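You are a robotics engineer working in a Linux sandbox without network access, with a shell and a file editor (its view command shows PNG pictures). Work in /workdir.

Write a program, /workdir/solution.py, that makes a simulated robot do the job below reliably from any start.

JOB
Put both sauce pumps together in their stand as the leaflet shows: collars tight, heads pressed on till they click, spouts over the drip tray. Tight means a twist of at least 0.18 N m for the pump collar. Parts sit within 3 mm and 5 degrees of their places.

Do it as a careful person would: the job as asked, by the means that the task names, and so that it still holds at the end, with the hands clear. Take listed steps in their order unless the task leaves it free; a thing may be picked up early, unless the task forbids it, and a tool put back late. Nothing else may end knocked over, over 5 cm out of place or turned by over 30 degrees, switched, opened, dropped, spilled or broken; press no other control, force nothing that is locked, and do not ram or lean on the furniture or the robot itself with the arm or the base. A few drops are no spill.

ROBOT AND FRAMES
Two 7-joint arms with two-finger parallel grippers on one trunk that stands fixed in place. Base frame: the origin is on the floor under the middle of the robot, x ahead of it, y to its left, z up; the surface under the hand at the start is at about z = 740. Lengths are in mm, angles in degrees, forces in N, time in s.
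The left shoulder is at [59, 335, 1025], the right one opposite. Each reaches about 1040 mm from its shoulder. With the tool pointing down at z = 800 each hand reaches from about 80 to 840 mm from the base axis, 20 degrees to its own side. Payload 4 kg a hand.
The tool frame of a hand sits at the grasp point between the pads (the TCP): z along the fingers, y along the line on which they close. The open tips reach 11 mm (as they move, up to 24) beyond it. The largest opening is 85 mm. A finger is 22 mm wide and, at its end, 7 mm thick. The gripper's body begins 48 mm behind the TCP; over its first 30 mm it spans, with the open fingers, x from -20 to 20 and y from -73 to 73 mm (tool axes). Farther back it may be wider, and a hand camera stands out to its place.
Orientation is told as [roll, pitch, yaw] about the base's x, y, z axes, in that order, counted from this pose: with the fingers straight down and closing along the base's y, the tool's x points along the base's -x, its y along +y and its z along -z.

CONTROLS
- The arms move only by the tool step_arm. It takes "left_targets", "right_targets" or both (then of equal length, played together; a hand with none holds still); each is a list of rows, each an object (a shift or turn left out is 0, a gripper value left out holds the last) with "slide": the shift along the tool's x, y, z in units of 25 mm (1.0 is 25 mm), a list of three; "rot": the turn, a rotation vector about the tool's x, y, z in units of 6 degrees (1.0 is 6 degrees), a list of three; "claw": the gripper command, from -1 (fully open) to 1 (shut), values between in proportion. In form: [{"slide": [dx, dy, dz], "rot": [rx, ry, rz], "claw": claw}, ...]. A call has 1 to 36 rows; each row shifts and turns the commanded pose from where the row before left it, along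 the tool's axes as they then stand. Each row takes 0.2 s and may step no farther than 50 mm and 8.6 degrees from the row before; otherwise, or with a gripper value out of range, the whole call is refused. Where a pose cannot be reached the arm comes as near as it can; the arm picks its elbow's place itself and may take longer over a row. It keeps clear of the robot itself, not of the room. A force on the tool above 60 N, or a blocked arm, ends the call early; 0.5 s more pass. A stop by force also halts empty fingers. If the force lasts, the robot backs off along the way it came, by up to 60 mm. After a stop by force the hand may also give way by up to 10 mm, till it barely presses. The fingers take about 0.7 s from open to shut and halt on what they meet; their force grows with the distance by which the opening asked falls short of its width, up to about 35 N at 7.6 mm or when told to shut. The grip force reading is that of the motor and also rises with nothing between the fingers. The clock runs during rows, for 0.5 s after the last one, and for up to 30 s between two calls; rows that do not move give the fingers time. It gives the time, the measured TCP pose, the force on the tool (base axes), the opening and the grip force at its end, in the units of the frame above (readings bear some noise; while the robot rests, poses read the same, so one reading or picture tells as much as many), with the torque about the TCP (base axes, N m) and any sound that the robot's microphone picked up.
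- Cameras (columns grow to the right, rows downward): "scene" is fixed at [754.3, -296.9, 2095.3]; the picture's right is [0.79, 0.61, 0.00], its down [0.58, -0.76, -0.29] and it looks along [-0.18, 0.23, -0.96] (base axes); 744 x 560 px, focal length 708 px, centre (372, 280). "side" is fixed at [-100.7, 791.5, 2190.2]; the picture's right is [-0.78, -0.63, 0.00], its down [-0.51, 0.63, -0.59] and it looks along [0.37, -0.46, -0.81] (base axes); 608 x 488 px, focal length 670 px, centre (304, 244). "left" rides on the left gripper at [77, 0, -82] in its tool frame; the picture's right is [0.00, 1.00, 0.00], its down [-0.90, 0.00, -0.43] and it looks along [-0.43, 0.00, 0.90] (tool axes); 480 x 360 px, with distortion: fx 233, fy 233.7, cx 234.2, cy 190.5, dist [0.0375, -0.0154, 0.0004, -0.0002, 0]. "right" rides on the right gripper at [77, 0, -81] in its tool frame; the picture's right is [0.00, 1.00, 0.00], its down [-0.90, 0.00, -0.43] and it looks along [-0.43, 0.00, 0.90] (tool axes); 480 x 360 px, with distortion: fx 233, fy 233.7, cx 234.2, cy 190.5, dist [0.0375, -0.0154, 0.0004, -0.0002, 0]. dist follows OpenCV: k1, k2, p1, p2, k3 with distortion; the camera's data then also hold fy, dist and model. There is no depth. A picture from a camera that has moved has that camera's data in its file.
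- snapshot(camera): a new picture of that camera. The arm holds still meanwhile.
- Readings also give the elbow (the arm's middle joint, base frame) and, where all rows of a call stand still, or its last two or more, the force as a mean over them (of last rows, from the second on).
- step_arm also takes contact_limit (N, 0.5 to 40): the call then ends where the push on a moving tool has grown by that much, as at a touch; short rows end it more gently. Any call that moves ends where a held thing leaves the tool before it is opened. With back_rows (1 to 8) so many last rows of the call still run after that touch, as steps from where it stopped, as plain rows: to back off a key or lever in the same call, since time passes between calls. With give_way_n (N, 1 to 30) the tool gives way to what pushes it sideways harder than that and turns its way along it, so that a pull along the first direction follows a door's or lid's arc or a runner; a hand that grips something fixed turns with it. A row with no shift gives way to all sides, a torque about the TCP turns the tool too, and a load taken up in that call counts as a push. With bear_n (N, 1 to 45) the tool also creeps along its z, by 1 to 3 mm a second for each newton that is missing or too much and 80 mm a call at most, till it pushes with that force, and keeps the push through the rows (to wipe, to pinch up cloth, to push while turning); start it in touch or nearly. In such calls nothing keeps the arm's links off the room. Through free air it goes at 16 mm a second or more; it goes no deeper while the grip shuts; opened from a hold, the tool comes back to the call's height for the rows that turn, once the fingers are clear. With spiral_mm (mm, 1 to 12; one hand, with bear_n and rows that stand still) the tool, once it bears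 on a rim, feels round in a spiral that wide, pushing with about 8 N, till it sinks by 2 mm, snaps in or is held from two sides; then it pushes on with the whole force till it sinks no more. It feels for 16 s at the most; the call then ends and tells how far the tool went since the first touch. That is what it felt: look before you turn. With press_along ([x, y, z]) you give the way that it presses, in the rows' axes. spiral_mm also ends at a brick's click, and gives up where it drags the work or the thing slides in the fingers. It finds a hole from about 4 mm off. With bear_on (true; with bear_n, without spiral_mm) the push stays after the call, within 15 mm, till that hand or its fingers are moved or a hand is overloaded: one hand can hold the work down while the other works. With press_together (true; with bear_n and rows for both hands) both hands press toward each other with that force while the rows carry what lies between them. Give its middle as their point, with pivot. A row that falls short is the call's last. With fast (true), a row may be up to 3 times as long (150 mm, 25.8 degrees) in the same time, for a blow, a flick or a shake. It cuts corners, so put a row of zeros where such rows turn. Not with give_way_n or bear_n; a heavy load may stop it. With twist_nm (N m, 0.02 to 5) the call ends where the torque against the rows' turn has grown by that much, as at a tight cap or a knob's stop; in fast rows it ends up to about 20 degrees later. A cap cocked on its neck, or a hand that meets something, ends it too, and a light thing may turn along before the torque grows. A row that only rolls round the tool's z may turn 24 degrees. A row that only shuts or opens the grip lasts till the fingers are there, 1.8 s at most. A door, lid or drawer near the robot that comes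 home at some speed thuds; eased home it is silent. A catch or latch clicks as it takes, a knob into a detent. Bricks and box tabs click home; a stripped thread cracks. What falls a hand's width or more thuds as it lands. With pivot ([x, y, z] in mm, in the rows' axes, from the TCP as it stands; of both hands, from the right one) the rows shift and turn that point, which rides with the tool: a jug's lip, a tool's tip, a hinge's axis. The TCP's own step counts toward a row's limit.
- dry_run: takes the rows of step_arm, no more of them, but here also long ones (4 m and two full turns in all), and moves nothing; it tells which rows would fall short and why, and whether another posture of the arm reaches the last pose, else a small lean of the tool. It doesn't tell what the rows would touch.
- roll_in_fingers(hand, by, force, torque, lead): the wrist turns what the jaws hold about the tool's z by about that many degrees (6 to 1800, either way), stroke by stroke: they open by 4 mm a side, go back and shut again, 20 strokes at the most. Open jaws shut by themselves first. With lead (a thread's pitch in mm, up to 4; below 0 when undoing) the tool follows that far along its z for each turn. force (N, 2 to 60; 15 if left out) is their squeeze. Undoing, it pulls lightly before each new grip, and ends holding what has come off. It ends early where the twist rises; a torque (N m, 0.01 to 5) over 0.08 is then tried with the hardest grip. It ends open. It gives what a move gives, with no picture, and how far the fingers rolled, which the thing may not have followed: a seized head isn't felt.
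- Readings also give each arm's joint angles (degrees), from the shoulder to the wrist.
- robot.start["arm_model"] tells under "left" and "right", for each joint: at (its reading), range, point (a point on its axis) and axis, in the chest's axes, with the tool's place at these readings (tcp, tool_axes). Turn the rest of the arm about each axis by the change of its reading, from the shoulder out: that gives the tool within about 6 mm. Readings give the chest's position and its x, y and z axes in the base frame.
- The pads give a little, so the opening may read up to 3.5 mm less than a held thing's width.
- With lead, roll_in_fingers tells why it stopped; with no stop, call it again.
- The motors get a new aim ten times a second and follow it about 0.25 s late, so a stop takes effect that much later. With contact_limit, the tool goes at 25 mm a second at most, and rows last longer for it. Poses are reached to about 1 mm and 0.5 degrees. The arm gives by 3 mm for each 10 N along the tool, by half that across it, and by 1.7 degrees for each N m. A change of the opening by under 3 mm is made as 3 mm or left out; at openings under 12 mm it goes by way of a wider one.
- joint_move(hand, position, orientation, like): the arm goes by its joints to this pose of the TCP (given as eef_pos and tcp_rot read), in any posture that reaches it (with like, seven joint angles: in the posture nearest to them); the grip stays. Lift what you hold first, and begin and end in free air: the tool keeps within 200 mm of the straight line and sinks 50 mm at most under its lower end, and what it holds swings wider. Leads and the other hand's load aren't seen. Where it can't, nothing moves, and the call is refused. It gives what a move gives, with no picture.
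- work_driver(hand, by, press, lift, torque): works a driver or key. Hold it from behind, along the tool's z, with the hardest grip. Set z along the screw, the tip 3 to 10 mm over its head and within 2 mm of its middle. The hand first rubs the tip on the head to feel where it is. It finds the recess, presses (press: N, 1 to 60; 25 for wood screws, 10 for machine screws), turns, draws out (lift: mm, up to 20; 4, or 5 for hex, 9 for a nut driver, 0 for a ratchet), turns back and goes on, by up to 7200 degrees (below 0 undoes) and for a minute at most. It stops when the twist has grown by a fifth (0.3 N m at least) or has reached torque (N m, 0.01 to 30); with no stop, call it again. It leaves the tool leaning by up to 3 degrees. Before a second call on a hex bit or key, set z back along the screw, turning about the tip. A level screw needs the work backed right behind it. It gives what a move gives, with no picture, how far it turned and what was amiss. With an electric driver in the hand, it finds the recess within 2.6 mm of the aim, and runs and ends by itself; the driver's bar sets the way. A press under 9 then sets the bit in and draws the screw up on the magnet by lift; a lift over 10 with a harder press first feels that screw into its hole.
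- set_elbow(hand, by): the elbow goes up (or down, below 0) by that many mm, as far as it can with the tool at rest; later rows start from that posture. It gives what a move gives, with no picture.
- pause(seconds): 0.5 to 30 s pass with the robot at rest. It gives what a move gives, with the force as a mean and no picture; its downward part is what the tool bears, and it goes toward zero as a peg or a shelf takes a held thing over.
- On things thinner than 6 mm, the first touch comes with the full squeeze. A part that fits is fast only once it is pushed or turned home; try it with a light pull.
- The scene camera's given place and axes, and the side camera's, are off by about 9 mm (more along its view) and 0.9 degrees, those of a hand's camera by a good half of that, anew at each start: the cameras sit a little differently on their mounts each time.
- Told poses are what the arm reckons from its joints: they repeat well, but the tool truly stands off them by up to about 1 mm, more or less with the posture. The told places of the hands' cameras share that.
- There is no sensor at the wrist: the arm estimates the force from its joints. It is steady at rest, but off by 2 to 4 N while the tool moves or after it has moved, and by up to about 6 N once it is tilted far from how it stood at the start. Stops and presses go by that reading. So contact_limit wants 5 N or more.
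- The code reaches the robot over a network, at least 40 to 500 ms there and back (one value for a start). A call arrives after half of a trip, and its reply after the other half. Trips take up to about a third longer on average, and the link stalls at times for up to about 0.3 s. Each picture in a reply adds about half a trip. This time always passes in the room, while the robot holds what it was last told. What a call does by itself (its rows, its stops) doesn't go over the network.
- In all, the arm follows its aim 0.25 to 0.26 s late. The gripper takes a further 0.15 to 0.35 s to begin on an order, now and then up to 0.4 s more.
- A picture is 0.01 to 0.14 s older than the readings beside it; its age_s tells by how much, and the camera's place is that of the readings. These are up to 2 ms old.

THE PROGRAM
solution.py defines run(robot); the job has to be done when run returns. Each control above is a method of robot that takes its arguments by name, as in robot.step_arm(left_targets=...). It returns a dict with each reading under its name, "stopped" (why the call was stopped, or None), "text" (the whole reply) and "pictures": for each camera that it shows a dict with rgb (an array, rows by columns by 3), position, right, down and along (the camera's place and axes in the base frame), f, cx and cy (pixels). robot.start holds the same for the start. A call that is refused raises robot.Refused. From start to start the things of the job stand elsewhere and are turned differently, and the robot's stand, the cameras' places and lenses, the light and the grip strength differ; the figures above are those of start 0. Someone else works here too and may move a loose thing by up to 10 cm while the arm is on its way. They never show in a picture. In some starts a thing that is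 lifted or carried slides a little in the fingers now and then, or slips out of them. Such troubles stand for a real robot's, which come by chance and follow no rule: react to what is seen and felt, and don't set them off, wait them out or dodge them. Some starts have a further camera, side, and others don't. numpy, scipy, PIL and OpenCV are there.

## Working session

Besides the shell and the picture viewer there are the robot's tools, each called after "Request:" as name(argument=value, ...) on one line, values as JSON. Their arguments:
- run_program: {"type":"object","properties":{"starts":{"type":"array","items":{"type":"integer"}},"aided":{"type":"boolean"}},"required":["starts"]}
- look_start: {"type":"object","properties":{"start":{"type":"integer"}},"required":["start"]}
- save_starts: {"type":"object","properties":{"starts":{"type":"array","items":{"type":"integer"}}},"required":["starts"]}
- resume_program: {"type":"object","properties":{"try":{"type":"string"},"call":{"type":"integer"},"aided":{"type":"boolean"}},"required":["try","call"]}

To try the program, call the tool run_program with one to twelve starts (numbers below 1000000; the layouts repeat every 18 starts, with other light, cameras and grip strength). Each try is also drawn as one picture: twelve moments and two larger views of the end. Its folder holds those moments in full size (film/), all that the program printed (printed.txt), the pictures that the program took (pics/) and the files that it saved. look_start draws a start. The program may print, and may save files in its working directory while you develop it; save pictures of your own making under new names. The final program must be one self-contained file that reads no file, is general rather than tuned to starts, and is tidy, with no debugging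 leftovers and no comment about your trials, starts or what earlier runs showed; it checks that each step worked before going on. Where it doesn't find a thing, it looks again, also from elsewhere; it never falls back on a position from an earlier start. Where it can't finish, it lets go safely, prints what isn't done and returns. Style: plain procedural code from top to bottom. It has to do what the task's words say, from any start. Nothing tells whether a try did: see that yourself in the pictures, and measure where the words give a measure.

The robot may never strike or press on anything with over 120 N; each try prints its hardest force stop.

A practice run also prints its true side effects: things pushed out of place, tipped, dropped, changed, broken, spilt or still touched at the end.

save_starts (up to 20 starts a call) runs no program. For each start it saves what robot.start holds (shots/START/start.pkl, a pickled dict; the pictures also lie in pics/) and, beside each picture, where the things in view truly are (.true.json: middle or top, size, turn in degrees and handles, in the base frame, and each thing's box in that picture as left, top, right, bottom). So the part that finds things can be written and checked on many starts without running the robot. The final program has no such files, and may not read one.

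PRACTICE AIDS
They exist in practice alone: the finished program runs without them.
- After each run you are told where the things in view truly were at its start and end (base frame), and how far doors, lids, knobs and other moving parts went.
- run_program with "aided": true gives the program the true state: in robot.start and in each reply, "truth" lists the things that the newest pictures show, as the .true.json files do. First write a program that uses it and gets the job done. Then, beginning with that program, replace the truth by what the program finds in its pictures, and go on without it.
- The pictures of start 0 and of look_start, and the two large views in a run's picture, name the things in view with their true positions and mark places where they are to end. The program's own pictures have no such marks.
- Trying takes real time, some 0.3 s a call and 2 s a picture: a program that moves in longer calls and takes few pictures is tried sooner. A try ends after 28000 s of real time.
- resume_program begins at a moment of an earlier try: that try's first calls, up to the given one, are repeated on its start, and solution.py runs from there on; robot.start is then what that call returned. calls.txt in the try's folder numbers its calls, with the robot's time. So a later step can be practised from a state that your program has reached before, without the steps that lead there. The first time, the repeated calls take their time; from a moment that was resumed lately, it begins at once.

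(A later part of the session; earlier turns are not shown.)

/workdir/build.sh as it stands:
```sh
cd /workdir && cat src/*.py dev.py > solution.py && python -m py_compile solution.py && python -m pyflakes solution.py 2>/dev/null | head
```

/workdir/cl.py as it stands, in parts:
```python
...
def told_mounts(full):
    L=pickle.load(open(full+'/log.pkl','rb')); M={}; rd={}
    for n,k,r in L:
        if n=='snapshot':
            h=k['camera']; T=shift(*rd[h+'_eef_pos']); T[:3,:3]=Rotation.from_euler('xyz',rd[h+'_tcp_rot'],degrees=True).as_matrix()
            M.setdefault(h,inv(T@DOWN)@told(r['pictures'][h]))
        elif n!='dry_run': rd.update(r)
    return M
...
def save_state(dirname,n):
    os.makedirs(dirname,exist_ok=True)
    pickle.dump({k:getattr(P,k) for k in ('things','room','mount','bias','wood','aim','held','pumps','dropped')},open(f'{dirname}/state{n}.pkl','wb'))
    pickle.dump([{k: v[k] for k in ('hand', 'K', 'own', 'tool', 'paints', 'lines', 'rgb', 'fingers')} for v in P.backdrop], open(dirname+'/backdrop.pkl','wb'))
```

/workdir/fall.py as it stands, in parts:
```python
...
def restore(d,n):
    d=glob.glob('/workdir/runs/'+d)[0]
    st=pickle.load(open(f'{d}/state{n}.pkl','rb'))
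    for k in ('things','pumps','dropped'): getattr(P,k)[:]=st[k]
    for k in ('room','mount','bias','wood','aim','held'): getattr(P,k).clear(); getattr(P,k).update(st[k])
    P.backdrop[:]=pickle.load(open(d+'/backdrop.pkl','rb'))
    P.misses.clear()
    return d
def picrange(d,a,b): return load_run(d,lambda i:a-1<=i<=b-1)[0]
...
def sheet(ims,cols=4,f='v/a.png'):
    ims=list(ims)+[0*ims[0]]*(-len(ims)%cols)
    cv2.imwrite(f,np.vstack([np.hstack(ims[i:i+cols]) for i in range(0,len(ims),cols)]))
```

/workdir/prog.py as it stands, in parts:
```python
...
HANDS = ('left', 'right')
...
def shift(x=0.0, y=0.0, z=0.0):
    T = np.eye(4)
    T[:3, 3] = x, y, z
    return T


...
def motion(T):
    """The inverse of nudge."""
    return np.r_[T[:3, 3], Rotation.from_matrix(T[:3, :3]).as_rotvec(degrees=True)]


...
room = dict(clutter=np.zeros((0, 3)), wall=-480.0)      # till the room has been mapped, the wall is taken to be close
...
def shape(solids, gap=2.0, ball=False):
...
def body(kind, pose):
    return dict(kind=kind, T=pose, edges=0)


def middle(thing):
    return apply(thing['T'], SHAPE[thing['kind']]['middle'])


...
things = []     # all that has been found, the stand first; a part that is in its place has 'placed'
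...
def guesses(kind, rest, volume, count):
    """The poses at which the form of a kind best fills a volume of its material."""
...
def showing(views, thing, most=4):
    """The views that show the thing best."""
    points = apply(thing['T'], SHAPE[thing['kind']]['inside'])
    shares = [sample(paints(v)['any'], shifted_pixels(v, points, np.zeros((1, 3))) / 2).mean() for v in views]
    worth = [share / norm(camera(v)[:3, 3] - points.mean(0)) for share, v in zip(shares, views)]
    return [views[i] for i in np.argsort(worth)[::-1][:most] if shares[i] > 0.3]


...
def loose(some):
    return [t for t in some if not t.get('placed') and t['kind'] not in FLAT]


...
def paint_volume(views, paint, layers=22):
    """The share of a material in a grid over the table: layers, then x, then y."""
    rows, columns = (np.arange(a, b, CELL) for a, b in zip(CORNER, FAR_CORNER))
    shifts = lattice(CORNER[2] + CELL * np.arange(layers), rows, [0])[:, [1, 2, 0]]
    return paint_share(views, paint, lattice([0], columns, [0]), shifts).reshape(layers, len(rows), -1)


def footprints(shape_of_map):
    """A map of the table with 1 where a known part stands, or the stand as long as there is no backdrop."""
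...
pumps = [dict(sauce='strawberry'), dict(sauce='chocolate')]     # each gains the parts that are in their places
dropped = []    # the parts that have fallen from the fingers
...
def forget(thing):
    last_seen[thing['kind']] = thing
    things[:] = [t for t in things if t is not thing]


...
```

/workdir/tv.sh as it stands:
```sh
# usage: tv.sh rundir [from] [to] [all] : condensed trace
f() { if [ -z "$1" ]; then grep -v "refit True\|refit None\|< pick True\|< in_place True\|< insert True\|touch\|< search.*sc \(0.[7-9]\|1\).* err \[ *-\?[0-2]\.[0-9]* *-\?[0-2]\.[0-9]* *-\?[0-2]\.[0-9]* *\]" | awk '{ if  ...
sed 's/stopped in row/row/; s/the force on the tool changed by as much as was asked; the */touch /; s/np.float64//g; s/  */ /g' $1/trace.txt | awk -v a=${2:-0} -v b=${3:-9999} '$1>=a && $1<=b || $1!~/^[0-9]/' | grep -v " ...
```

```bash
cd /workdir && cp /tmp/clean_040.py solution.py; ls runs | tail -1; ./tv.sh runs/042_start297 400 700 | cut -c1-200 | head -70
```

```text
042_start297
 404 p0 902.8 == install head
 404 p0 902.8 > look_for missing ['head']
 420 p7 933.3 < search head [ 565.9 -175.2 766.8] yaw -81 tilt 65.4 sc 0.47 | err [ 54.9 -93.2 7.8] tyaw -85.0 ttilt 83 cpu 3
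 430 p10 959.1 < comb head [ 554.3 -134.9 767.4] yaw 81 tilt 8.3 sc 0.35 | err [ 43.3 -52.9 8.4] tyaw -85.0 ttilt 83 edges 283 at [ 583.6 -175.3 765.4] cpu 5
 447 p17 994.5 < search head [ 492.6 -518.1 760.9] yaw -84 tilt 144.7 sc 0.55 | err [ -18.4 -436.1 1.9] tyaw -85.0 ttilt 83 cpu 2
 455 p20 1016.9 < comb head [ 457.8 -536.6 754.1] yaw 105 tilt 16.9 sc 0.20 | err [ -53.2 -454.6 -4.9] tyaw -85.0 ttilt 83 edges 300 at [ 475. -518.5 759. ] cpu 5
 466 p23 1045.9 < comb head [513.7 -83.3 758.7] yaw 31 tilt 85.5 sc 0.36 | err [ 2.7 -1.3 -0.3] tyaw -85.0 ttilt 83 edges 373 at [509.7 -56.3 745. ] cpu 9
 474 p26 1076.0 < comb {'score': 0, 'edges': 0} edges 0 at [ 375. -520. 745.] cpu 5
 483 p29 1101.8 < comb {'score': 0, 'edges': 0} edges 0 at [ 325. -185. 745.] cpu 4
 491 p32 1126.9 < comb {'score': 0, 'edges': 0} edges 0 at [685. 195. 745.] cpu 4
 507 p39 1161.5 < search head [ 555.2 -174.1 752.4] yaw -76 tilt 2.6 sc 0.38 | err [ 44.2 -92.1 -6.6] tyaw -85.0 ttilt 83 cpu 4
 517 p42 1188.5 < comb {'score': 0, 'edges': 0} edges 0 at [ 572.1 -169.8 755.2] cpu 6
 534 p49 1222.9 < search head [ 737.3 -347.2 753.3] yaw -107 tilt 0.0 sc 0.25 | err [ 226.3 -265.2 -5.7] tyaw -85.0 ttilt 83 cpu 4
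 544 p52 1248.8 < comb head [511.6 -78.9 759.3] yaw 143 tilt 158.7 sc 0.47 | err [0.6 3.1 0.3] tyaw -85.0 ttilt 83 edges 523 at [509.7 -56.3 745. ] cpu 7
 544 p52 1248.8 < look_for missing [] cpu 66
 546 p52 1262.6 < make_plan left price 1.4 tilt 0 w 34 at [440.6 275.4 764.5] 
 565 p57 1292.0 ! step_arm left {'bear_n': 18} None ['heard: snap'] [584.1, -9.1, 918.0] F [-5.6, 2.4, 16.1] w 33.6
 572 p58 1303.8 ! step_arm left {'bear_n': 14} None [] [583.3, -9.8, 932.6] F [-2.8, 3.5, 13.7] w 0.0
 575 p59 1309.5 == install head
 575 p59 1309.5 < make_plan NONE 
 575 p59 1309.5 > look_for missing ['head']
 591 p66 1338.8 < search head [ 562.2 -174.5 769.3] yaw -73 tilt 68.8 sc 0.51 | err [ 51.2 -92.5 10.3] tyaw -81.0 ttilt 82 cpu 3
 601 p69 1364.0 < comb head [ 562.8 -136.5 778.8] yaw 84 tilt 25.5 sc 0.34 | err [ 51.8 -54.5 19.8] tyaw -81.0 ttilt 82 edges 252 at [ 579.7 -175.5 766.5] cpu 6
 618 p76 1399.9 < search head [ 423.9 -516.2 761. ] yaw -81 tilt 147.1 sc 0.48 | err [ -87.1 -434.2 2. ] tyaw -81.0 ttilt 82 cpu 3
 625 p79 1420.6 < comb head [ 403.5 -537.3 756.3] yaw 95 tilt 23.9 sc 0.23 | err [-107.5 -455.3 -2.7] tyaw -81.0 ttilt 82 edges 387 at [ 406.4 -517.4 758.8] cpu 5
 636 p82 1449.3 < comb head [511.1 -81.1 752.2] yaw -54 tilt 78.8 sc 0.44 | err [ 0.1 0.9 -6.8] tyaw -81.0 ttilt 82 edges 411 at [522.8 -65.3 745. ] cpu 7
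 644 p85 1477.4 < comb {'score': 0, 'edges': 0} edges 0 at [ 430. -525. 745.] cpu 4
 652 p88 1502.7 < comb head [781.3 85.3 766.4] yaw -39 tilt 74.0 sc 0.39 | err [ 234.3 94.3 -128.6] tyaw -91.0 ttilt 0 edges 599 at [780. 85. 745.] cpu 5
 661 p91 1530.0 < comb {'score': 0, 'edges': 0} edges 0 at [ 345. -230. 745.] cpu 4
 677 p98 1564.3 < search head [ 598. -175. 756.3] yaw -86 tilt 66.2 sc 0.47 | err [ 87. -93. -2.7] tyaw -81.0 ttilt 82 cpu 4
 687 p101 1591.5 < comb {'score': 0, 'edges': 0} edges 0 at [ 615.7 -174.8 756.8] cpu 7
```

```bash
cd /workdir && cat > f59.py <<'EOF'
from cl import *
for D in ('041_start297','042_start297'):
    M=told_mounts('runs/'+D); print(D,[np.r_[M[h][:3,3],motion(M[h])[3:]] for h in HANDS])
restore('040_start297',404); T=list(things); p=list(pumps)
restore('041_start297',402); things[:]=T; pumps[:]=p; P.dropped[:]=['head']
save_state('/tmp/s297',404)
EOF
python f59.py;  echo '[["/tmp/s297", 404, 902.8]]' > resume.json; ./build.sh
```

```text
041_start297 [array([ 76.98,   0.75, -83.21, -19.83, -20.03,  88.48]), array([ 79.44,  -0.28, -81.12, -19.87, -20.  ,  88.47])]
042_start297 [array([ 76.71,   0.56, -83.45, -19.84, -20.02,  88.37]), array([ 76.23,   2.5 , -82.23, -19.95, -19.9 ,  88.39])]
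```

Request:
resume_program(try="runs/040_start297", call=404, aided=true)

```text
start 297: the program ran to its end; ended at 1395 s after 232 calls; force stops 0; side effects: none; picture: runs/043_start297/film.png
truly, at the start (base frame, mm): pump stand middle [545.0, -57.0, 762.0], turned -91.0 degrees; strawberry jar middle [683.0, 178.0, 784.0], turned 175.0 degrees; jar lid middle [594.0, 336.0, 754.0], turned -114.0 degrees; pump barrel middle [347.0, 230.0, 796.0], turned -150.0 degrees; valve ball middle [513.0, 91.0, 757.0], turned -69.0 degrees; pump plunger middle [586.0, 259.0, 801.0], turned 21.0 degrees; chocolate jar middle [576.0, -342.0, 789.0], turned 24.0 degrees; jar lid middle [598.0, -232.0, 762.0], turned -46.0 degrees; pump barrel middle [643.0, -430.0, 786.0], turned -109.0 degrees; valve ball middle [510.0, -207.0, 757.0], turned 71.0 degrees; pump plunger middle [450.0, -414.0, 791.0], turned -58.0 degrees; drip tray middle [332.0, -207.0, 759.0], turned -62.0 degrees; pump collar middle [507.0, 318.0, 759.0], turned -176.0 degrees; pump head middle [436.0, 291.0, 760.0], turned -169.0 degrees; pump collar middle [430.0, -230.0, 763.0], turned -90.0 degrees; pump head middle [430.0, -326.0, 763.0], turned 0.0 degrees
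truly, at the end (base frame, mm): pump stand middle [546.0, -57.0, 762.0], turned -91.0 degrees; strawberry jar middle [584.0, -10.0, 787.0], turned 88.0 degrees; jar lid middle [583.0, -106.0, 832.0], turned 89.0 degrees; pump plunger middle [583.0, -106.0, 842.0], turned 17.0 degrees; chocolate jar middle [582.0, -106.0, 787.0], turned 89.0 degrees; jar lid middle [584.0, -10.0, 832.0], turned 87.0 degrees; pump plunger middle [583.0, -10.0, 842.0], turned -18.0 degrees; drip tray middle [492.0, -57.0, 757.0], turned 89.0 degrees; pump collar middle [584.0, -10.0, 846.0], turned 48.0 degrees; pump head middle [547.0, -9.0, 895.0], turned -91.0 degrees; pump collar middle [583.0, -106.0, 846.0], turned -118.0 degrees; pump head middle [547.0, -105.0, 895.0], turned -92.0 degrees; pump parts board middle [490.0, -295.0, 759.0], turned -90.0 degrees; pump parts board middle [490.0, 195.0, 759.0], turned -90.0 degrees
Both pumps are put together.
 hea:199 hea:231 tra:38 | real 268 cpu 56 calls 233
```

```bash
cd /workdir && cp /tmp/clean_040.py solution.py; ls runs | tail -1; ./tv.sh runs/043_start297 400 700 | cut -c1-200 | head -50
```

```text
043_start297
 404 p0 902.8 == install head
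 404 p0 902.8 > look_for missing ['head']
 420 p7 933.4 < search head [ 565. -174.8 761.5] yaw 98 tilt 107.0 sc 0.53 | err [ 54. -92.8 2.5] tyaw -85.0 ttilt 83 cpu 3
 430 p10 959.3 < comb {'score': 0, 'edges': 0} edges 0 at [ 582.6 -176.7 760.1] cpu 5
 447 p17 994.4 < search head [ 304.9 -208. 759.2] yaw 28 tilt 8.7 sc 0.30 | err [-206.1 -126. 0.2] tyaw -85.0 ttilt 83 cpu 3
 455 p20 1016.3 < comb {'score': 0, 'edges': 0} edges 0 at [ 297.2 -192.3 762.2] cpu 4
 464 p23 1042.0 < comb head [512.2 -81.6 760. ] yaw -86 tilt 82.3 sc 0.62 | err [1.2 0.4 1. ] tyaw -85.0 ttilt 83 edges 449 at [511.2 -55.9 745. ] cpu 8
 464 p23 1042.0 < look_for missing [] cpu 26
 466 p23 1056.5 < make_plan left price 1.6 tilt 0 w 34 at [438.9 274.8 764.2] 
 479 p27 1078.5 in hand moved(tool) [0. 0.4 1. ] [-0.2 2.6 -1.6] w 33.6 head [547.3 -9.3 911.4] yaw -89 tilt 2.6 sc 0.67 | err [-0.7 -0.3 -1.6] tyaw -90.0 ttilt 3
 484 p28 1084.0 ! step_arm left {'bear_n': 18} None ['heard: snap'] [584.8, -9.3, 918.3] F [-3.6, 2.8, 15.2] w 33.6
 491 p29 1096.1 ! step_arm left {'bear_n': 14} None [] [583.1, -9.8, 932.7] F [-1.9, 1.2, 13.4] w 0.0
 494 p30 1101.8 == install head
 495 p30 1101.8 < make_plan left price 11.1 tilt 75 w 8 HANDOVER at [522.1 -67.2 762.6] 
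 512 p33 1146.2 < hand_over right 
 514 p34 1150.2 in hand moved(tool) [ 1.1 -1.2 0.4] [ 1.6 3. -0.3] w 33.6 head [ 596.7 -346.8 938.4] yaw 61 tilt 3.4 sc 0.64 | err [-0.3 0.2 0.4] tyaw 60.0 ttilt 8
 515 p34 1150.2 ! step_arm right {} row 4 (right hand): the held thing left the tool; the commanded pose is now the [] [565.3, -330.9, 835.1] F [0.1, 1.1, -1.4] w 0.0
 517 p34 1155.3 < put_down None w 20.8 46.4 
 517 p34 1155.3 > look_for missing ['head']
 533 p41 1185.4 < search head [ 535.8 -176.7 758.2] yaw -79 tilt 24.2 sc 0.53 | err [-35.2 178.3 -4.8] tyaw 78.0 ttilt 0 cpu 4
 544 p44 1213.7 < comb head [ 579.9 -143.5 765.5] yaw -85 tilt 19.9 sc 0.09 | err [ 32.9 -134.5 -129.5] tyaw -91.0 ttilt 0 edges 239 at [ 552.8 -175.3 762.8] cpu 6
 571 p54 1272.4 < comb head [ 571.5 -355.3 763.3] yaw 79 tilt 0.0 sc 1.09 | err [ 0.5 -0.3 0.3] tyaw 78.0 ttilt 0 edges 495 at [ 554.3 -351.4 765.3] cpu 6
 571 p54 1272.4 < look_for missing [] cpu 19
 572 p54 1272.4 < make_plan right price 5.6 tilt 0 w 34 at [ 554.2 -351.8 765.3] 
 593 p59 1311.6 ! step_arm right {'bear_n': 10, 'spiral_mm': 4} row 8 (right hand): it sank and bears again, or is held from two sides; the com [] [583.3, -105.4, 923.5] F [-0.1, 2.4, 0.4] w
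 594 p59 1315.7 ! step_arm right {'bear_n': 18} None ['heard: snap'] [584.0, -104.7, 918.5] F [-5.1, 0.6, 18.3] w 33.2
 601 p60 1327.8 ! step_arm right {'bear_n': 14} None [] [582.7, -106.1, 932.9] F [-1.4, -0.4, 14.6] w 0.0
 604 p61 1333.7 == install tray
 605 p61 1333.7 < make_plan right price 9.9 tilt 45 w 41 at [ 332.4 -206.8 760.8] 
 632 p67 1385.4 < aim_spout head [547.4 -8.8 894.6] yaw -92 tilt 0.0 sc 0.82 | err [ 0.4 0.2 -0.4] tyaw -91.0 ttilt 0 
 635 p68 1389.2 < aim_spout head [ 547. -105.2 894.6] yaw -92 tilt 0.0 sc 0.76 | err [ 0. -0.2 -0.4] tyaw -92.0 ttilt 0 
```

```bash
cd /workdir && rm -f resume.json; sed -n '/^ 517 /,/^ 572 /p' runs/043_start297/trace.txt | cut -c1-170; cat > f60.py <<'EOF'
from f9 import *
d='043_start297'
full=restore(d,494); forget([t for t in loose(things) if t['kind']=='head'][0])
V=picrange(full,35,41)
vol=(paint_volume(V,'pale')-paint_volume(backdrop,'pale')).clip(0)*room['open']
vol = vol * (1 - footprints(vol.shape[1:]))
G=guesses('head',(0,0),vol,40); print([middle(g)[:2].round().tolist() for g in G])
ims=[cv2.resize(np.uint8(255*x[:5].max(0)[::-1,::-1]),None,fx=3,fy=3,interpolation=cv2.INTER_NEAREST) for x in (paint_volume(V,'pale'),paint_volume(backdrop,'pale'),vol)]
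ims=[cv2.cvtColor(i,cv2.COLOR_GRAY2BGR) for i in ims]
ims+=[cv2.resize(v['rgb'][:,:,::-1],ims[0].shape[1::-1]) for v in showing(V,body('head',shift(571,-355,750)),3)]
sheet(ims,3)
EOF
rm -f v/a.png; python f60.py
```

```text
 517 p34  1155.3 < put_down None w 20.8 46.4 
 517 p34  1155.3 > look_for missing ['head']
 533 p41  1185.4   < refit True tray [ 332.3 -207.   759.5] yaw 118 tilt 0.0 sc 0.70 | err [0.3 0.  0.5] tyaw -62.0 ttilt 0 
 533 p41  1185.4   < search head [ 535.8 -176.7  758.2] yaw -79 tilt 24.2 sc 0.53 | err [-35.2 178.3  -4.8] tyaw 78.0 ttilt 0 cpu 4
 540 p42  1205.6   ! set_elbow right {'by': np.float64(18.168210193453433)} None [] [533.8, -181.4, 951.2] F [-0.1, 0.9, -0.7] w 85.2
 543 p43  1212.0   ! set_elbow right {'by': np.float64(35.49061971623087)} None [] [550.3, -155.3, 951.2] F [0.1, 1.7, -1.0] w 85.2
 544 p44  1213.7   < comb head [ 579.9 -143.5  765.5] yaw -85 tilt 19.9 sc 0.09 | err [  32.9 -134.5 -129.5] tyaw -91.0 ttilt 0 edges 239 at [ 552.8 -175.3  762.8] cpu 6
 554 p47  1238.0   ! set_elbow right {'by': np.float64(25.9702066594798)} None [] [579.6, -259.3, 943.9] F [-0.8, 1.4, -0.5] w 85.2
 559 p49  1247.0   ! set_elbow right {'by': np.float64(11.988253129452005)} None [] [278.9, -250.3, 946.2] F [0.0, 2.3, -1.1] w 85.2
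 562 p51  1250.8   < refit True tray [ 332.4 -206.8  759.6] yaw 118 tilt 0.0 sc 0.86 | err [0.4 0.2 0.6] tyaw -62.0 ttilt 0 
 562 p51  1250.8   < search head [ 571.6 -355.   763.3] yaw 78 tilt 0.0 sc 1.00 | err [0.6 0.  0.3] tyaw 78.0 ttilt 0 
 570 p53  1270.8   ! set_elbow right {'by': np.float64(29.384291409048274)} None [] [558.3, -332.3, 950.7] F [0.0, 1.7, 0.2] w 85.2
 571 p54  1272.4   < comb head [ 571.5 -355.3  763.3] yaw 79 tilt 0.0 sc 1.09 | err [ 0.5 -0.3  0.3] tyaw 78.0 ttilt 0 edges 495 at [ 554.3 -351.4  765.3] cpu 6
 571 p54  1272.4 < look_for missing [] cpu 19
 572 p54  1272.4 < make_plan right price 5.6 tilt 0 w 34  at [ 554.2 -351.8  765.3] 
[[630.0, -155.0], [580.0, -175.0], [605.0, -170.0], [615.0, -185.0], [555.0, -155.0], [550.0, -170.0], [630.0, -175.0], [630.0, -185.0], [640.0, -165.0], [630.0, -180.0], [570.0, -150.0], [585.0, -165.0], [575.0, -170.0], [595.0, -175.0], [560.0, -180.0], [615.0, -155.0], [610.0, -190.0], [620.0, -185.0], [610.0, -180.0], [610.0, -160.0], [570.0, -160.0], [570.0, -185.0], [620.0, -165.0], [590.0, -155.0], [585.0, -185.0], [605.0, -150.0], [595.0, -185.0], [640.0, -35.0], [645.0, -25.0], [640.0, -50.0], [655.0, -45.0], [625.0, -65.0], [650.0, -65.0], [630.0, -50.0], [645.0, -15.0], [645.0, -65.0], [620.0, -50.0], [630.0, -40.0], [660.0, -50.0], [670.0, -35.0]]
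```

View /workdir/v/a.png

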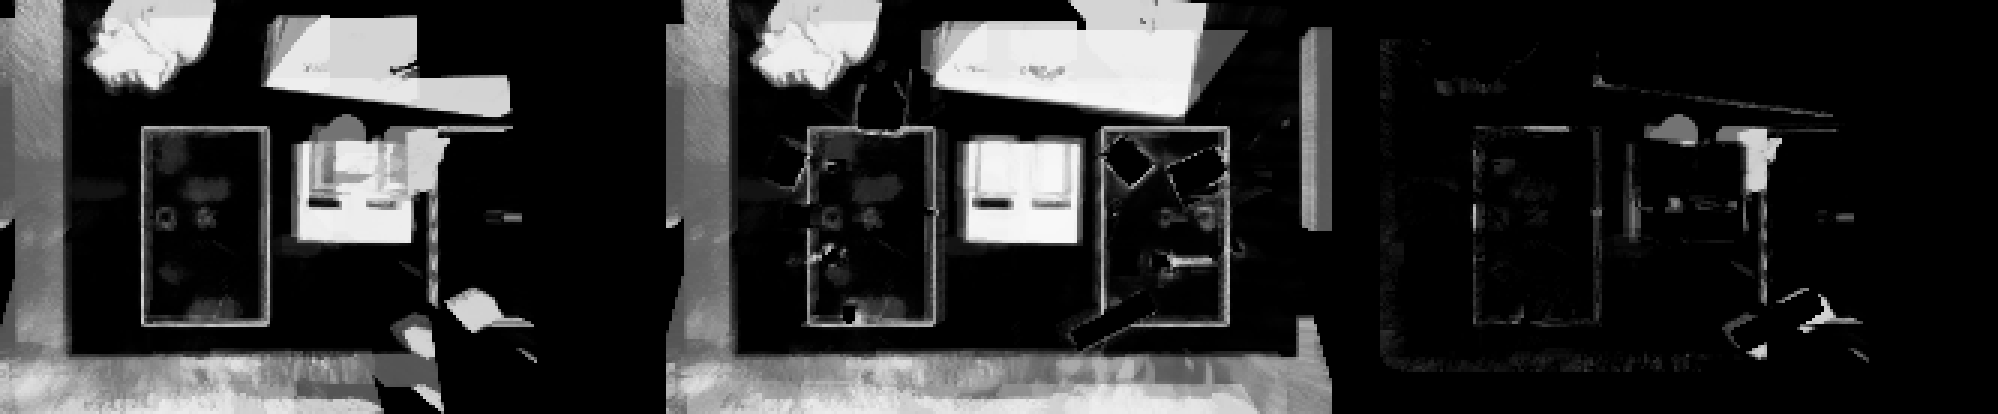

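```bash
cd /workdir && ls && wc -l src/*.py && grep -n "last_seen" src/*.py && sed -n '/^def look_for/,/^def /p' src/*.py
```

```text
__pycache__
bodies.pkl
body.py
build.sh
cal.pkl
cases.pkl
cl.py
col.pkl
dev.py
exp1.py
exp2.py
exp3.py
f1.py
f10.py
f11.py
f12.py
f13.py
f14.py
f15.py
f16.py
f17.py
f18.py
f19.py
f2.py
f20.py
f21.py
f22.py
f23.py
f24.py
f25.py
f26.py
f27.py
f28.py
f29.py
f2s.py
f3.py
f30.py
f31.py
f32.py
f33.py
f34.py
f35.py
f36.py
f37.py
f38.py
f39.py
f4.py
f40.py
f41.py
f42.py
f43.py
f44.py
f45.py
f46.py
f47.py
f48.py
f49.py
f5.py
f50.py
f51.py
f52.py
f53.py
f54.py
f55.py
f56.py
f57.py
f58.py
f59.py
f6.py
f60.py
f7.py
f8.py
f9.py
fall.py
fing.pkl
force.off
force_late.json
g1.pkl
g1.py
g2.py
g3.pkl
g3.py
g4.py
geo.py
ih.pkl
lib0.py
lib1.py
mont.py
off.py
ortho.py
p1.py
par.sh
pics
prog.py
rec.py
res.py
runs
shots
solution.py
src
start0
sub.py
t1.py
t10.py
t10b.py
t11.py
t12.py
t13.py
t14.py
t15.py
t16.py
t17.py
t18.py
t19.py
t2.py
t20.py
t21.py
t22.py
t23.py
t24.py
t25.py
t26.py
t27.py
t28.py
t29.py
t3.py
t30.py
t31.py
t32.py
t33.py
t34.py
t35.py
t36.py
t37.py
t38.py
t39.py
t4.py
t40.py
t41.py
t5.py
t6.py
t7.py
t8.py
t9.py
tf.sh
tg.sh
trace.txt
tv.sh
v
vis.py
   76 src/a_base.py
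  127 src/b_arm.py
  176 src/c_shape.py
  179 src/d_see.py
  361 src/e_find.py
  381 src/f_plan.py
  710 src/g_job.py
 2010 total
src/g_job.py:10:last_seen = {}  # for each kind, the part that was last lost sight of
src/g_job.py:29:    last_seen[thing['kind']] = thing
src/g_job.py:223:            examine(kind, np.r_[middle(last_seen[kind])[:2], CORNER[2]], views, [last_seen[kind]], least)
def look_for(kind, hand, rounds):
    """Looks over the table, this hand's side first, and closely at doubtful places, till no part of this kind is missing."""
    for again, least in enumerate((0.5, 0.46, 0.42)[:rounds]):
        views = []
        for side in (hand, OTHER[hand]):
            if kind in missing():
                views += survey(side, again)
                for thing in loose(things):
                    if refit(thing, views) is False:
                        forget(thing)
                found = find(kind, views, {})
                if found['score'] > 0.62 and (kind == 'ball' or not dropped):
                    things.append(found)
                elif found['score'] > 0.3:
                    examine(kind, middle(found), views, [found], least)
        if rounds > 1 and kind in missing():
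            examine(kind, np.r_[middle(last_seen[kind])[:2], CORNER[2]], views, [last_seen[kind]], least)
            for place in suspects(views, 3 + 2 * again):
                if kind in missing():
                    examine(kind, place, views, [], least)


# ---------------------------------------------------------------- handling

def let_go(hand, width, back=STANDOFF):
```

```bash
cd /workdir && cat src/g_job.py | sed -n 1,380p
```

```text
# ---------------------------------------------------------------- looking

STEPS = ('jar', 'lid', 'barrel', 'ball', 'plunger', 'collar', 'head')      # for each pump; the tray comes last
NEEDED = ['left mat', 'right mat', 'strawberry jar', 'chocolate jar', 'tray'] + \
         [kind for kind in ('lid', 'head', 'collar', 'barrel', 'plunger', 'ball') for _ in range(2)]
pumps = [dict(sauce='strawberry'), dict(sauce='chocolate')]     # each gains the parts that are in their places
dropped = []    # the parts that have fallen from the fingers
put_off = []    # missing parts that are not needed yet and may lie hidden under others
last_seen = {}  # for each kind, the part that was last lost sight of
alarms = []     # where a part has seemed gone; one that is found at such a place again was only hard to see


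def look(hand):
    if held.get('hand') == hand:
        held['part']['T'] = tool(hand) @ held['sits']
    view = make_view(robot.snapshot(camera=hand)['pictures'][hand], hand, tool(hand), reading[hand + '_width'])
    if hand not in wood:
        balance_white(view)
    return view


def look_from(hand, T):
    travel(hand, raised(T, carried(hand)[1], travel_level()))
    return look(hand)


def forget(thing):
    last_seen[thing['kind']] = thing
    things[:] = [t for t in things if t is not thing]


def find_stand(hand):
    for x, z in ((540, 1100), (440, 1100), (620, 1080)):
        view = look_from(hand, camera_over(x, 10 * SIDE[hand], z, 180, 20))
        tries = guesses('stand', (0, 0), paint_volume([view], 'pale', 10), 8)
        support, T = max([spot(body('stand', on_table(t['T'])), view) for t in tries] + [(0, None)], key=lambda s: s[0])
        if support > 0.5:
            ray = T[:3, 3] - camera(view)[:3, 3]
            return dict(body('stand', on_table(shift(*ray * (TABLE - T[2, 3]) / ray[2]) @ T)), placed=True)
    raise GiveUp('the stand was not found')


def calibrate_cameras():
    """Finds the stand and, on it, how the hand cameras sit on their mounts."""
    take_turn('left')
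    stand = find_stand('left')
    things.append(stand)
    views = []
    for hand in HANDS:
        take_turn(hand)
        s = SIDE[hand]
        views.append(look_from(hand, camera_over(540, 10 * s, 1100, 180, 20)))
        for roll, z in ((-110 * s, 930), (0, 900), (110 * s, 930)):
            views.append(look_from(hand, pose_with_roll(hand, np.r_[stand['T'][:2, 3], z], -Z, roll) @ shift(-20)))
    for view in views:
        view['support'], T = spot(stand, view)
        view['own'] = inv(camera(view)) @ stand['T'] @ inv(T) @ camera(view)
    views = [v for v in views if v['support'] > 0.45]
    if any(sum(v['hand'] == hand for v in views) < 2 for hand in HANDS):
        raise GiveUp('the stand was not seen well enough to set the cameras')
    calibrate(views, stand)
    stand['T'] = on_table(stand['T'])
    aim.update({hand: bias[hand] @ aim[hand] for hand in HANDS})
    return stand


def survey(hand, again):
    """Pictures of this hand's side of the table; each time again from somewhat other places."""
    take_turn(hand)
    set_fingers(hand, 85)
    s = SIDE[hand]
    dx, dy = [(0, 0), (-45, -50), (35, -30)][again % 3]
    return [look_from(hand, camera_over(x + dx, (y + dy) * s, z, yaw, lean)) for x, y, z, yaw, lean in (
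        (520, 30, 1080, 180, 20), (600, 170, 1040, 180, 25), (600, 320, 1040, 180, 25), (580, 300, 1040, -90 * s, 22),
        (420, 300, 1040, -90 * s, 22), (340, 250, 1040, 180, 10), (430, 160, 1040, 180, 18))]


def map_room(views):
    """Notes the wall at the table's right edge and what else stands on the table."""
    near, right, left = table_edges(views)
    top = np.zeros_like(paint_volume(views[:1], 'any', 1)[0], np.uint8)
    top[near + 3:, right + 3:left - 2] = 1
    clutter = clutter_map(views)
    room['near'], room['wall'] = CORNER[0] + CELL * near, CORNER[1] + CELL * right - 6
    room['open'] = cv2.dilate(top, disc(15)) * (1 - clutter * top)
    room['open'][int((FARTHEST - CORNER[0]) / CELL):] = 0
    inward = CELL * cv2.distanceTransform(clutter * top, cv2.DIST_L2, 3)[::2, ::2]
    room['clutter'] = np.array([CORNER + [2 * CELL * i, 2 * CELL * j, z] for i, j in np.argwhere((inward > 0) & (inward < 90))
                                for z in 30 + 4 * inward[i, j] - np.array([0, 15, 30])]).reshape(-1, 3)


def least_score(kind):
    """How well the views have to bear out a part that is there; a plunger's edges are faint."""
    return 0.33 if kind == 'plunger' else 0.42


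def refit(thing, views, reach=5, but=None):
    """Fits a thing near where it is thought to be. False if the views show that place without it, None if they hide it."""
    views = showing(views, thing)
    near = neighbours(thing, 260, but)
    seen = sum(len(visible_edges(v, thing, near)[0]) for v in views)
    if seen < 12 or seen < 0.3 * sum(len(visible_edges(v, thing)[0]) for v in views) and not thing.get('placed'):
        return None
    shifts = lattice(np.linspace(-reach, reach, 11), np.linspace(-reach, reach, 11), [0])
    scores = edge_scores(thing, views, shifts, near) - 0.05 * norm(shifts, axis=1) / reach
    found = body(thing['kind'], shift(*shifts[scores.argmax()]) @ thing['T'])
    if thing.get('placed'):
        support = fit(found, views, BLURS, FLUSH, near, thing['T'])
    else:
        support = fit_loose(found, views, (2, 2, 1.5, 2, 2, 2), near)
    thing['score'] = support + 0.3 * colour_match(found, views)
    if thing['score'] < (0.33 if thing.get('placed') else least_score(thing['kind'])):
        return False
    thing['T'] = found['T']
    return True


def wrong_way_up(part, views):
    """Whether the views show the other end than was thought of a dropped part whose ends are alike in outline; corrects that."""
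    name = part['kind'].split()[-1]
    least = {'jar': 0.2, 'collar': 0.33, 'tray': 0.13}.get(name)
    if part['kind'] not in dropped or not least or abs(part['T'][2, 2]) < 0.8:
        return False
    turned_over = part['T'] @ shift(z=SHAPE[part['kind']]['bulk'][:, 2].max()) @ turn(X, 180)
    top = body('top of ' + name, max(part['T'], turned_over, key=lambda T: T[2, 2]))
    if (fit(top, views, [0.7], FLUSH) > least) == (part['T'][2, 2] > 0) or top['edges'] < 15:
        return False
    part['T'] = turned_over
    return True


def follow_stand(hand, view):
    """Tells whether the stand has been moved, and if so notes the new place of it and of all that is in it."""
    stand, seen, here = things[0], dict(things[0]), aim[hand]
    if refit(seen, [view], 2, but=stand) is None or seen['score'] > 0.73:
        return False
    free = OTHER[hand] if held else hand
    take_turn(free)
    views = [look_from(free, camera_over(np.clip(stand['T'][0, 3] + dx, 400, 600), stand['T'][1, 3], 1080, 180, 20)) for dx in (-30, 40)]
    take_turn(hand)
    travel(hand, here)
    shifts = lattice(range(-111, 112, 3), range(-111, 112, 3), [0])
    tries = [body('stand', stand['T'] @ turn(Z, yaw)) for yaw in range(-20, 21, 2)]
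    scores = np.array([edge_scores(t, views, shifts, most=150) for t in tries])
    i, j = np.unravel_index(scores.argmax(), scores.shape)
    found = body('stand', shift(*shifts[j]) @ tries[i]['T'])
    if fit(found, views, (2,) + BLURS, FLUSH) < 0.4 or norm(motion(inv(stand['T']) @ found['T'])) < 4:
        return False
    change = found['T'] @ inv(stand['T'])
    for thing in things:
        if thing.get('placed'):
            thing['T'] = change @ thing['T']
    return True


def missing():
    kinds = list(NEEDED)
    for thing in things[1:]:
        kinds.remove(thing['kind'])
    return kinds


def find(kind, views, volumes):
    """The best find of a kind by its colour; volumes keeps what has been worked out from these views."""
    paint = KINDS[kind][0]
    if paint not in volumes:
        volumes[paint] = (paint_volume(views, paint) - paint_volume(backdrop, paint)).clip(0) * room['open']
    return search(kind, volumes[paint], views, 0.9 if dropped else 0.6)


def first_survey():
    """Maps the table and finds the parts, from further places too while some are missing."""
    views = []
    for again, least in enumerate((0.57, 0.5, 0.45)):
        if missing():
            views += survey('right', again) + survey('left', again)
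            map_room(views)
            volumes = {}
            for kind in missing():
                found = find(kind, views, volumes)
                if found['score'] > least:
                    things.append(found)
            map_room(views)
    if missing():
        raise GiveUp('not found: ' + ', '.join(missing()))
    parts = np.vstack([apply(t['T'], SHAPE[t['kind']]['corners']) for t in things if t['kind'] not in FLAT])
    for view in views[:14]:
        view = leave_out(view, parts)
        backdrop.append(dict(view, lines=view['lines'] * cv2.resize(view['paints']['any'], view['rgb'].shape[1::-1])[..., None]))


def examine(kind, place, views, tries, least):
    """Looks at a place from close by and from three sides, and adds the part of this kind that is there."""
    hand = 'left' if place[1] > 0 else 'right'
    take_turn(hand)
    set_fingers(hand, 85)
    over = np.r_[np.clip(place[:2], (330, -380), (660, 380)), travel_level() + 25]
    poses = [pose_with_roll(hand, over, -Z, roll) @ shift(-20) for roll in (-100, 0, 100)]
    views += [look_from(hand, T) for T in poses if gap_to_room(hand_model(72), T) > 15]
    found = comb(kind, place, views, tries)
    if found['score'] > least and evidence(found) > 15 and middle(found)[0] < FARTHEST:
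        wrong_way_up(found, showing(views, found))
        things.append(found)


def look_for(kind, hand, rounds):
    """Looks over the table, this hand's side first, and closely at doubtful places, till no part of this kind is missing."""
    for again, least in enumerate((0.5, 0.46, 0.42)[:rounds]):
        views = []
        for side in (hand, OTHER[hand]):
            if kind in missing():
                views += survey(side, again)
                for thing in loose(things):
                    if refit(thing, views) is False:
                        forget(thing)
                found = find(kind, views, {})
                if found['score'] > 0.62 and (kind == 'ball' or not dropped):
                    things.append(found)
                elif found['score'] > 0.3:
                    examine(kind, middle(found), views, [found], least)
        if rounds > 1 and kind in missing():
            examine(kind, np.r_[middle(last_seen[kind])[:2], CORNER[2]], views, [last_seen[kind]], least)
            for place in suspects(views, 3 + 2 * again):
                if kind in missing():
                    examine(kind, place, views, [], least)


# ---------------------------------------------------------------- handling

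def let_go(hand, width, back=STANDOFF):
    if held.get('hand') == hand:
        held.clear()
    set_fingers(hand, min(width + OPENING, 85))
    move(hand, aim[hand] @ shift(z=-back))


def holding():
    return reading[held['hand'] + '_width'] > 3.5


def grasp(part, grip):
    """Goes onto a part along the fingers and shuts them; tells whether it is in the hand."""
    hand, target = grip['hand'], part['T'] @ grip['T']
    move(hand, target @ shift(z=-30), target, contact_limit=7)
    if norm(tool(hand)[:3, 3] - target[:3, 3]) < 3 and abs(set_fingers(hand, 0) - grip['width']) < 3.5:
        held.update(grip, part=part, sits=inv(tool(hand)) @ part['T'])
        held['sits'][1, 3] -= apply(held['sits'], grip['point'])[1]
        return True
    misses.append(target)
    let_go(hand, grip['width'])
    return False


def pick(part, way):
    """Takes a part after two last looks; whatever has moved meanwhile is forgotten. Tells whether it is in the hand."""
    grip = way['grip']
    hand, part['T'] = grip['hand'], way['pose']
    take_turn(hand)
    set_fingers(hand, min(grip['width'] + OPENING, 85))
    travel(hand, way['empty'])
    views = []
    for nearer in (False, True):
        if nearer:
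            move(hand, part['T'] @ grip['T'] @ shift(z=-STANDOFF + 15))
        views.append(look(hand))
        gone = [t for t in [part] + loose(neighbours(part, 130)) if refit(t if t is part else dict(t), views[-1:], but=t) is False
                and all(norm(middle(t) - place) > 4 for place in alarms)]
        for thing in gone:
            alarms.append(middle(thing))
            forget(thing)
        if gone:
            return False
    refit(part, views, reach=1)
    if wrong_way_up(part, views):
        return False
    if not grasp(part, grip):
        forget(part)
        return False
    move(hand, shift(z=30) @ aim[hand], step=15)
    return True


def fit_in_hand(view):
    """Measures how the part sits in the fingers; the farther it seems to have slid, the clearer that has to show."""
    part, T = held['part'], view['tool']
    touch = T @ shift(*apply(held['sits'], held['point']))
    shifts = lattice(np.arange(-8, 8.1), [0], np.arange(-8, 13))
    slid = []
    for tilt in (0, -4, 4, -8, 8, -14, 14, -22, 22, -32, 32) if part['kind'] != 'ball' else (0,):
        swung = body(part['kind'], touch @ turn(Y, tilt) @ inv(touch) @ T @ held['sits'])
        doubts = 0.01 * norm(shifts, axis=1) + 0.003 * abs(tilt)
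        scores = edge_scores(swung, [view], shifts @ T[:3, :3].T, most=120) - doubts
        i = scores.argmax()
        slid.append((scores[i], shift(*T[:3, :3] @ shifts[i]) @ swung['T'], 0.02 + 0.6 * doubts[i] + 0.15 * (part['kind'] == 'tray')))
    twists = (0, -2.5, 2.5, -5, 5) if part['kind'] in ('head', 'lid') else (0,)
    tries = [(T @ held['sits'] @ turn(Z, twist), (0.6, 0.3, 0.3, 0.5, 1, 2), 0.1 * (twist != 0)) for twist in twists]
    tries += [(pose, (1, 0.3, 1, 0.5, 2, 2), doubt) for _, pose, doubt in sorted(slid, key=lambda s: -s[0])[:4]]
    usual = len(visible_edges(view, part)[0])
    best = dict(score=0.25)
    for pose, slack, doubt in tries:
        found = body(part['kind'], pose)
        support = fit(found, [view], (2, 2, 1.5, 1.5, 1, 1, 1), slack, about=touch)
        found['score'] = 0.25 + (support - 0.25) * min(found['edges'] / max(usual, 1), 1) - doubt
        best = max(best, found, key=lambda t: t['score'])
    part['score'] = best['score']
    if 'T' in best:
        part['T'], held['sits'] = best['T'], inv(T) @ best['T']


def way_from_here(pose, seated=False):
    """The cheapest way to bring the part to a pose with the grip that the hand now has on it."""
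    grip = dict(held, T=inv(held['sits']))
    return cheapest(holds(held['part'], pose, {0: grip}, seated).get(0, []))


def put_down(way=None):
    """Lays the part in the hand down and lets go: the given way, else on a free place, else where it came from."""
    hand, part = held['hand'], held['part']
    if holding() and not way:
        ways = [way_from_here(pose) for pose in itertools.islice(free_places(part), 60)]
        way = min(ways + [dict(part['taken'], price=1000)], key=lambda way: way['price'])
    if holding():
        travel(hand, way['loaded'])
    if holding():
        fit_in_hand(look(hand))
        T = way['pose'] @ inv(held['sits'])
        move(hand, shift(z=40) @ T)
        for _ in range(3):
            if holding() and tool(hand)[2, 3] > T[2, 3] + 6:
                move(hand, shift(z=-6) @ T, step=20, contact_limit=6)
    if holding():
        part['T'] = way['pose']
    else:
        part['T'] = tool(hand) @ held['sits']
        dropped.append(part['kind'])
        forget(part)
    let_go(hand, held['width'])


def drag_out(part):
    """Drags a part that no grip reaches away from what it lies against, if there is a way."""
    way = dragging(part)
    if way['price'] < np.inf:
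        hand, (start, end) = way['hand'], way['close']
        take_turn(hand)
        set_fingers(hand, 0)
        travel(hand, shift(z=20) @ start)
        if move(hand, shift(z=-4) @ start, step=10, contact_limit=6):
            press(hand, bear_n=8)
            move(hand, end @ inv(start) @ aim[hand], step=3, bear_n=8, press_along=(-start[2, :3]).tolist())
        move(hand, shift(z=30) @ aim[hand], step=10)


def hand_over(way):
    """Passes the part to the other hand, if that gets hold of it."""
    giver, width, part, grip = held['hand'], held['width'], held['part'], way['grip']
    travel(giver, way['tool'])
    if holding():
        fit_in_hand(look(giver))
        part['T'] = part['T'] @ way['symmetry']
        set_fingers(grip['hand'], min(grip['width'] + OPENING, 85))
        travel(grip['hand'], part['T'] @ grip['T'] @ shift(z=-MEETING_STANDOFF))
    if holding() and grasp(part, grip):
        let_go(giver, width, MEETING_STANDOFF)
    take_turn(held['hand'])


# ---------------------------------------------------------------- fitting parts together

# For each kind: what it goes into, the mouth of that, how far under the mouth its foot ends up,
# how far over that place it is let go, and by how much it may stop short of that and still be in.
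SEATS = {
    'strawberry jar': ('stand', (-POCKET_X, POCKET_Y, 45), 36.7, 0, 12),
    'chocolate jar': ('stand', (POCKET_X, POCKET_Y, 45), 36.7, 0, 12),
    'lid': ('jar', (0, 0, 78), 6, 0, 2.7),
    'barrel': ('lid', (0, 0, 24), 85, 9, 12),
    'ball': ('barrel', (0, 0, 93), 83, 90, 3),
    'plunger': ('barrel', (0, 0, 93), 62, 0, 15),
    'collar': ('lid', (0, 0, 24), 11.4, 6, 8),
```

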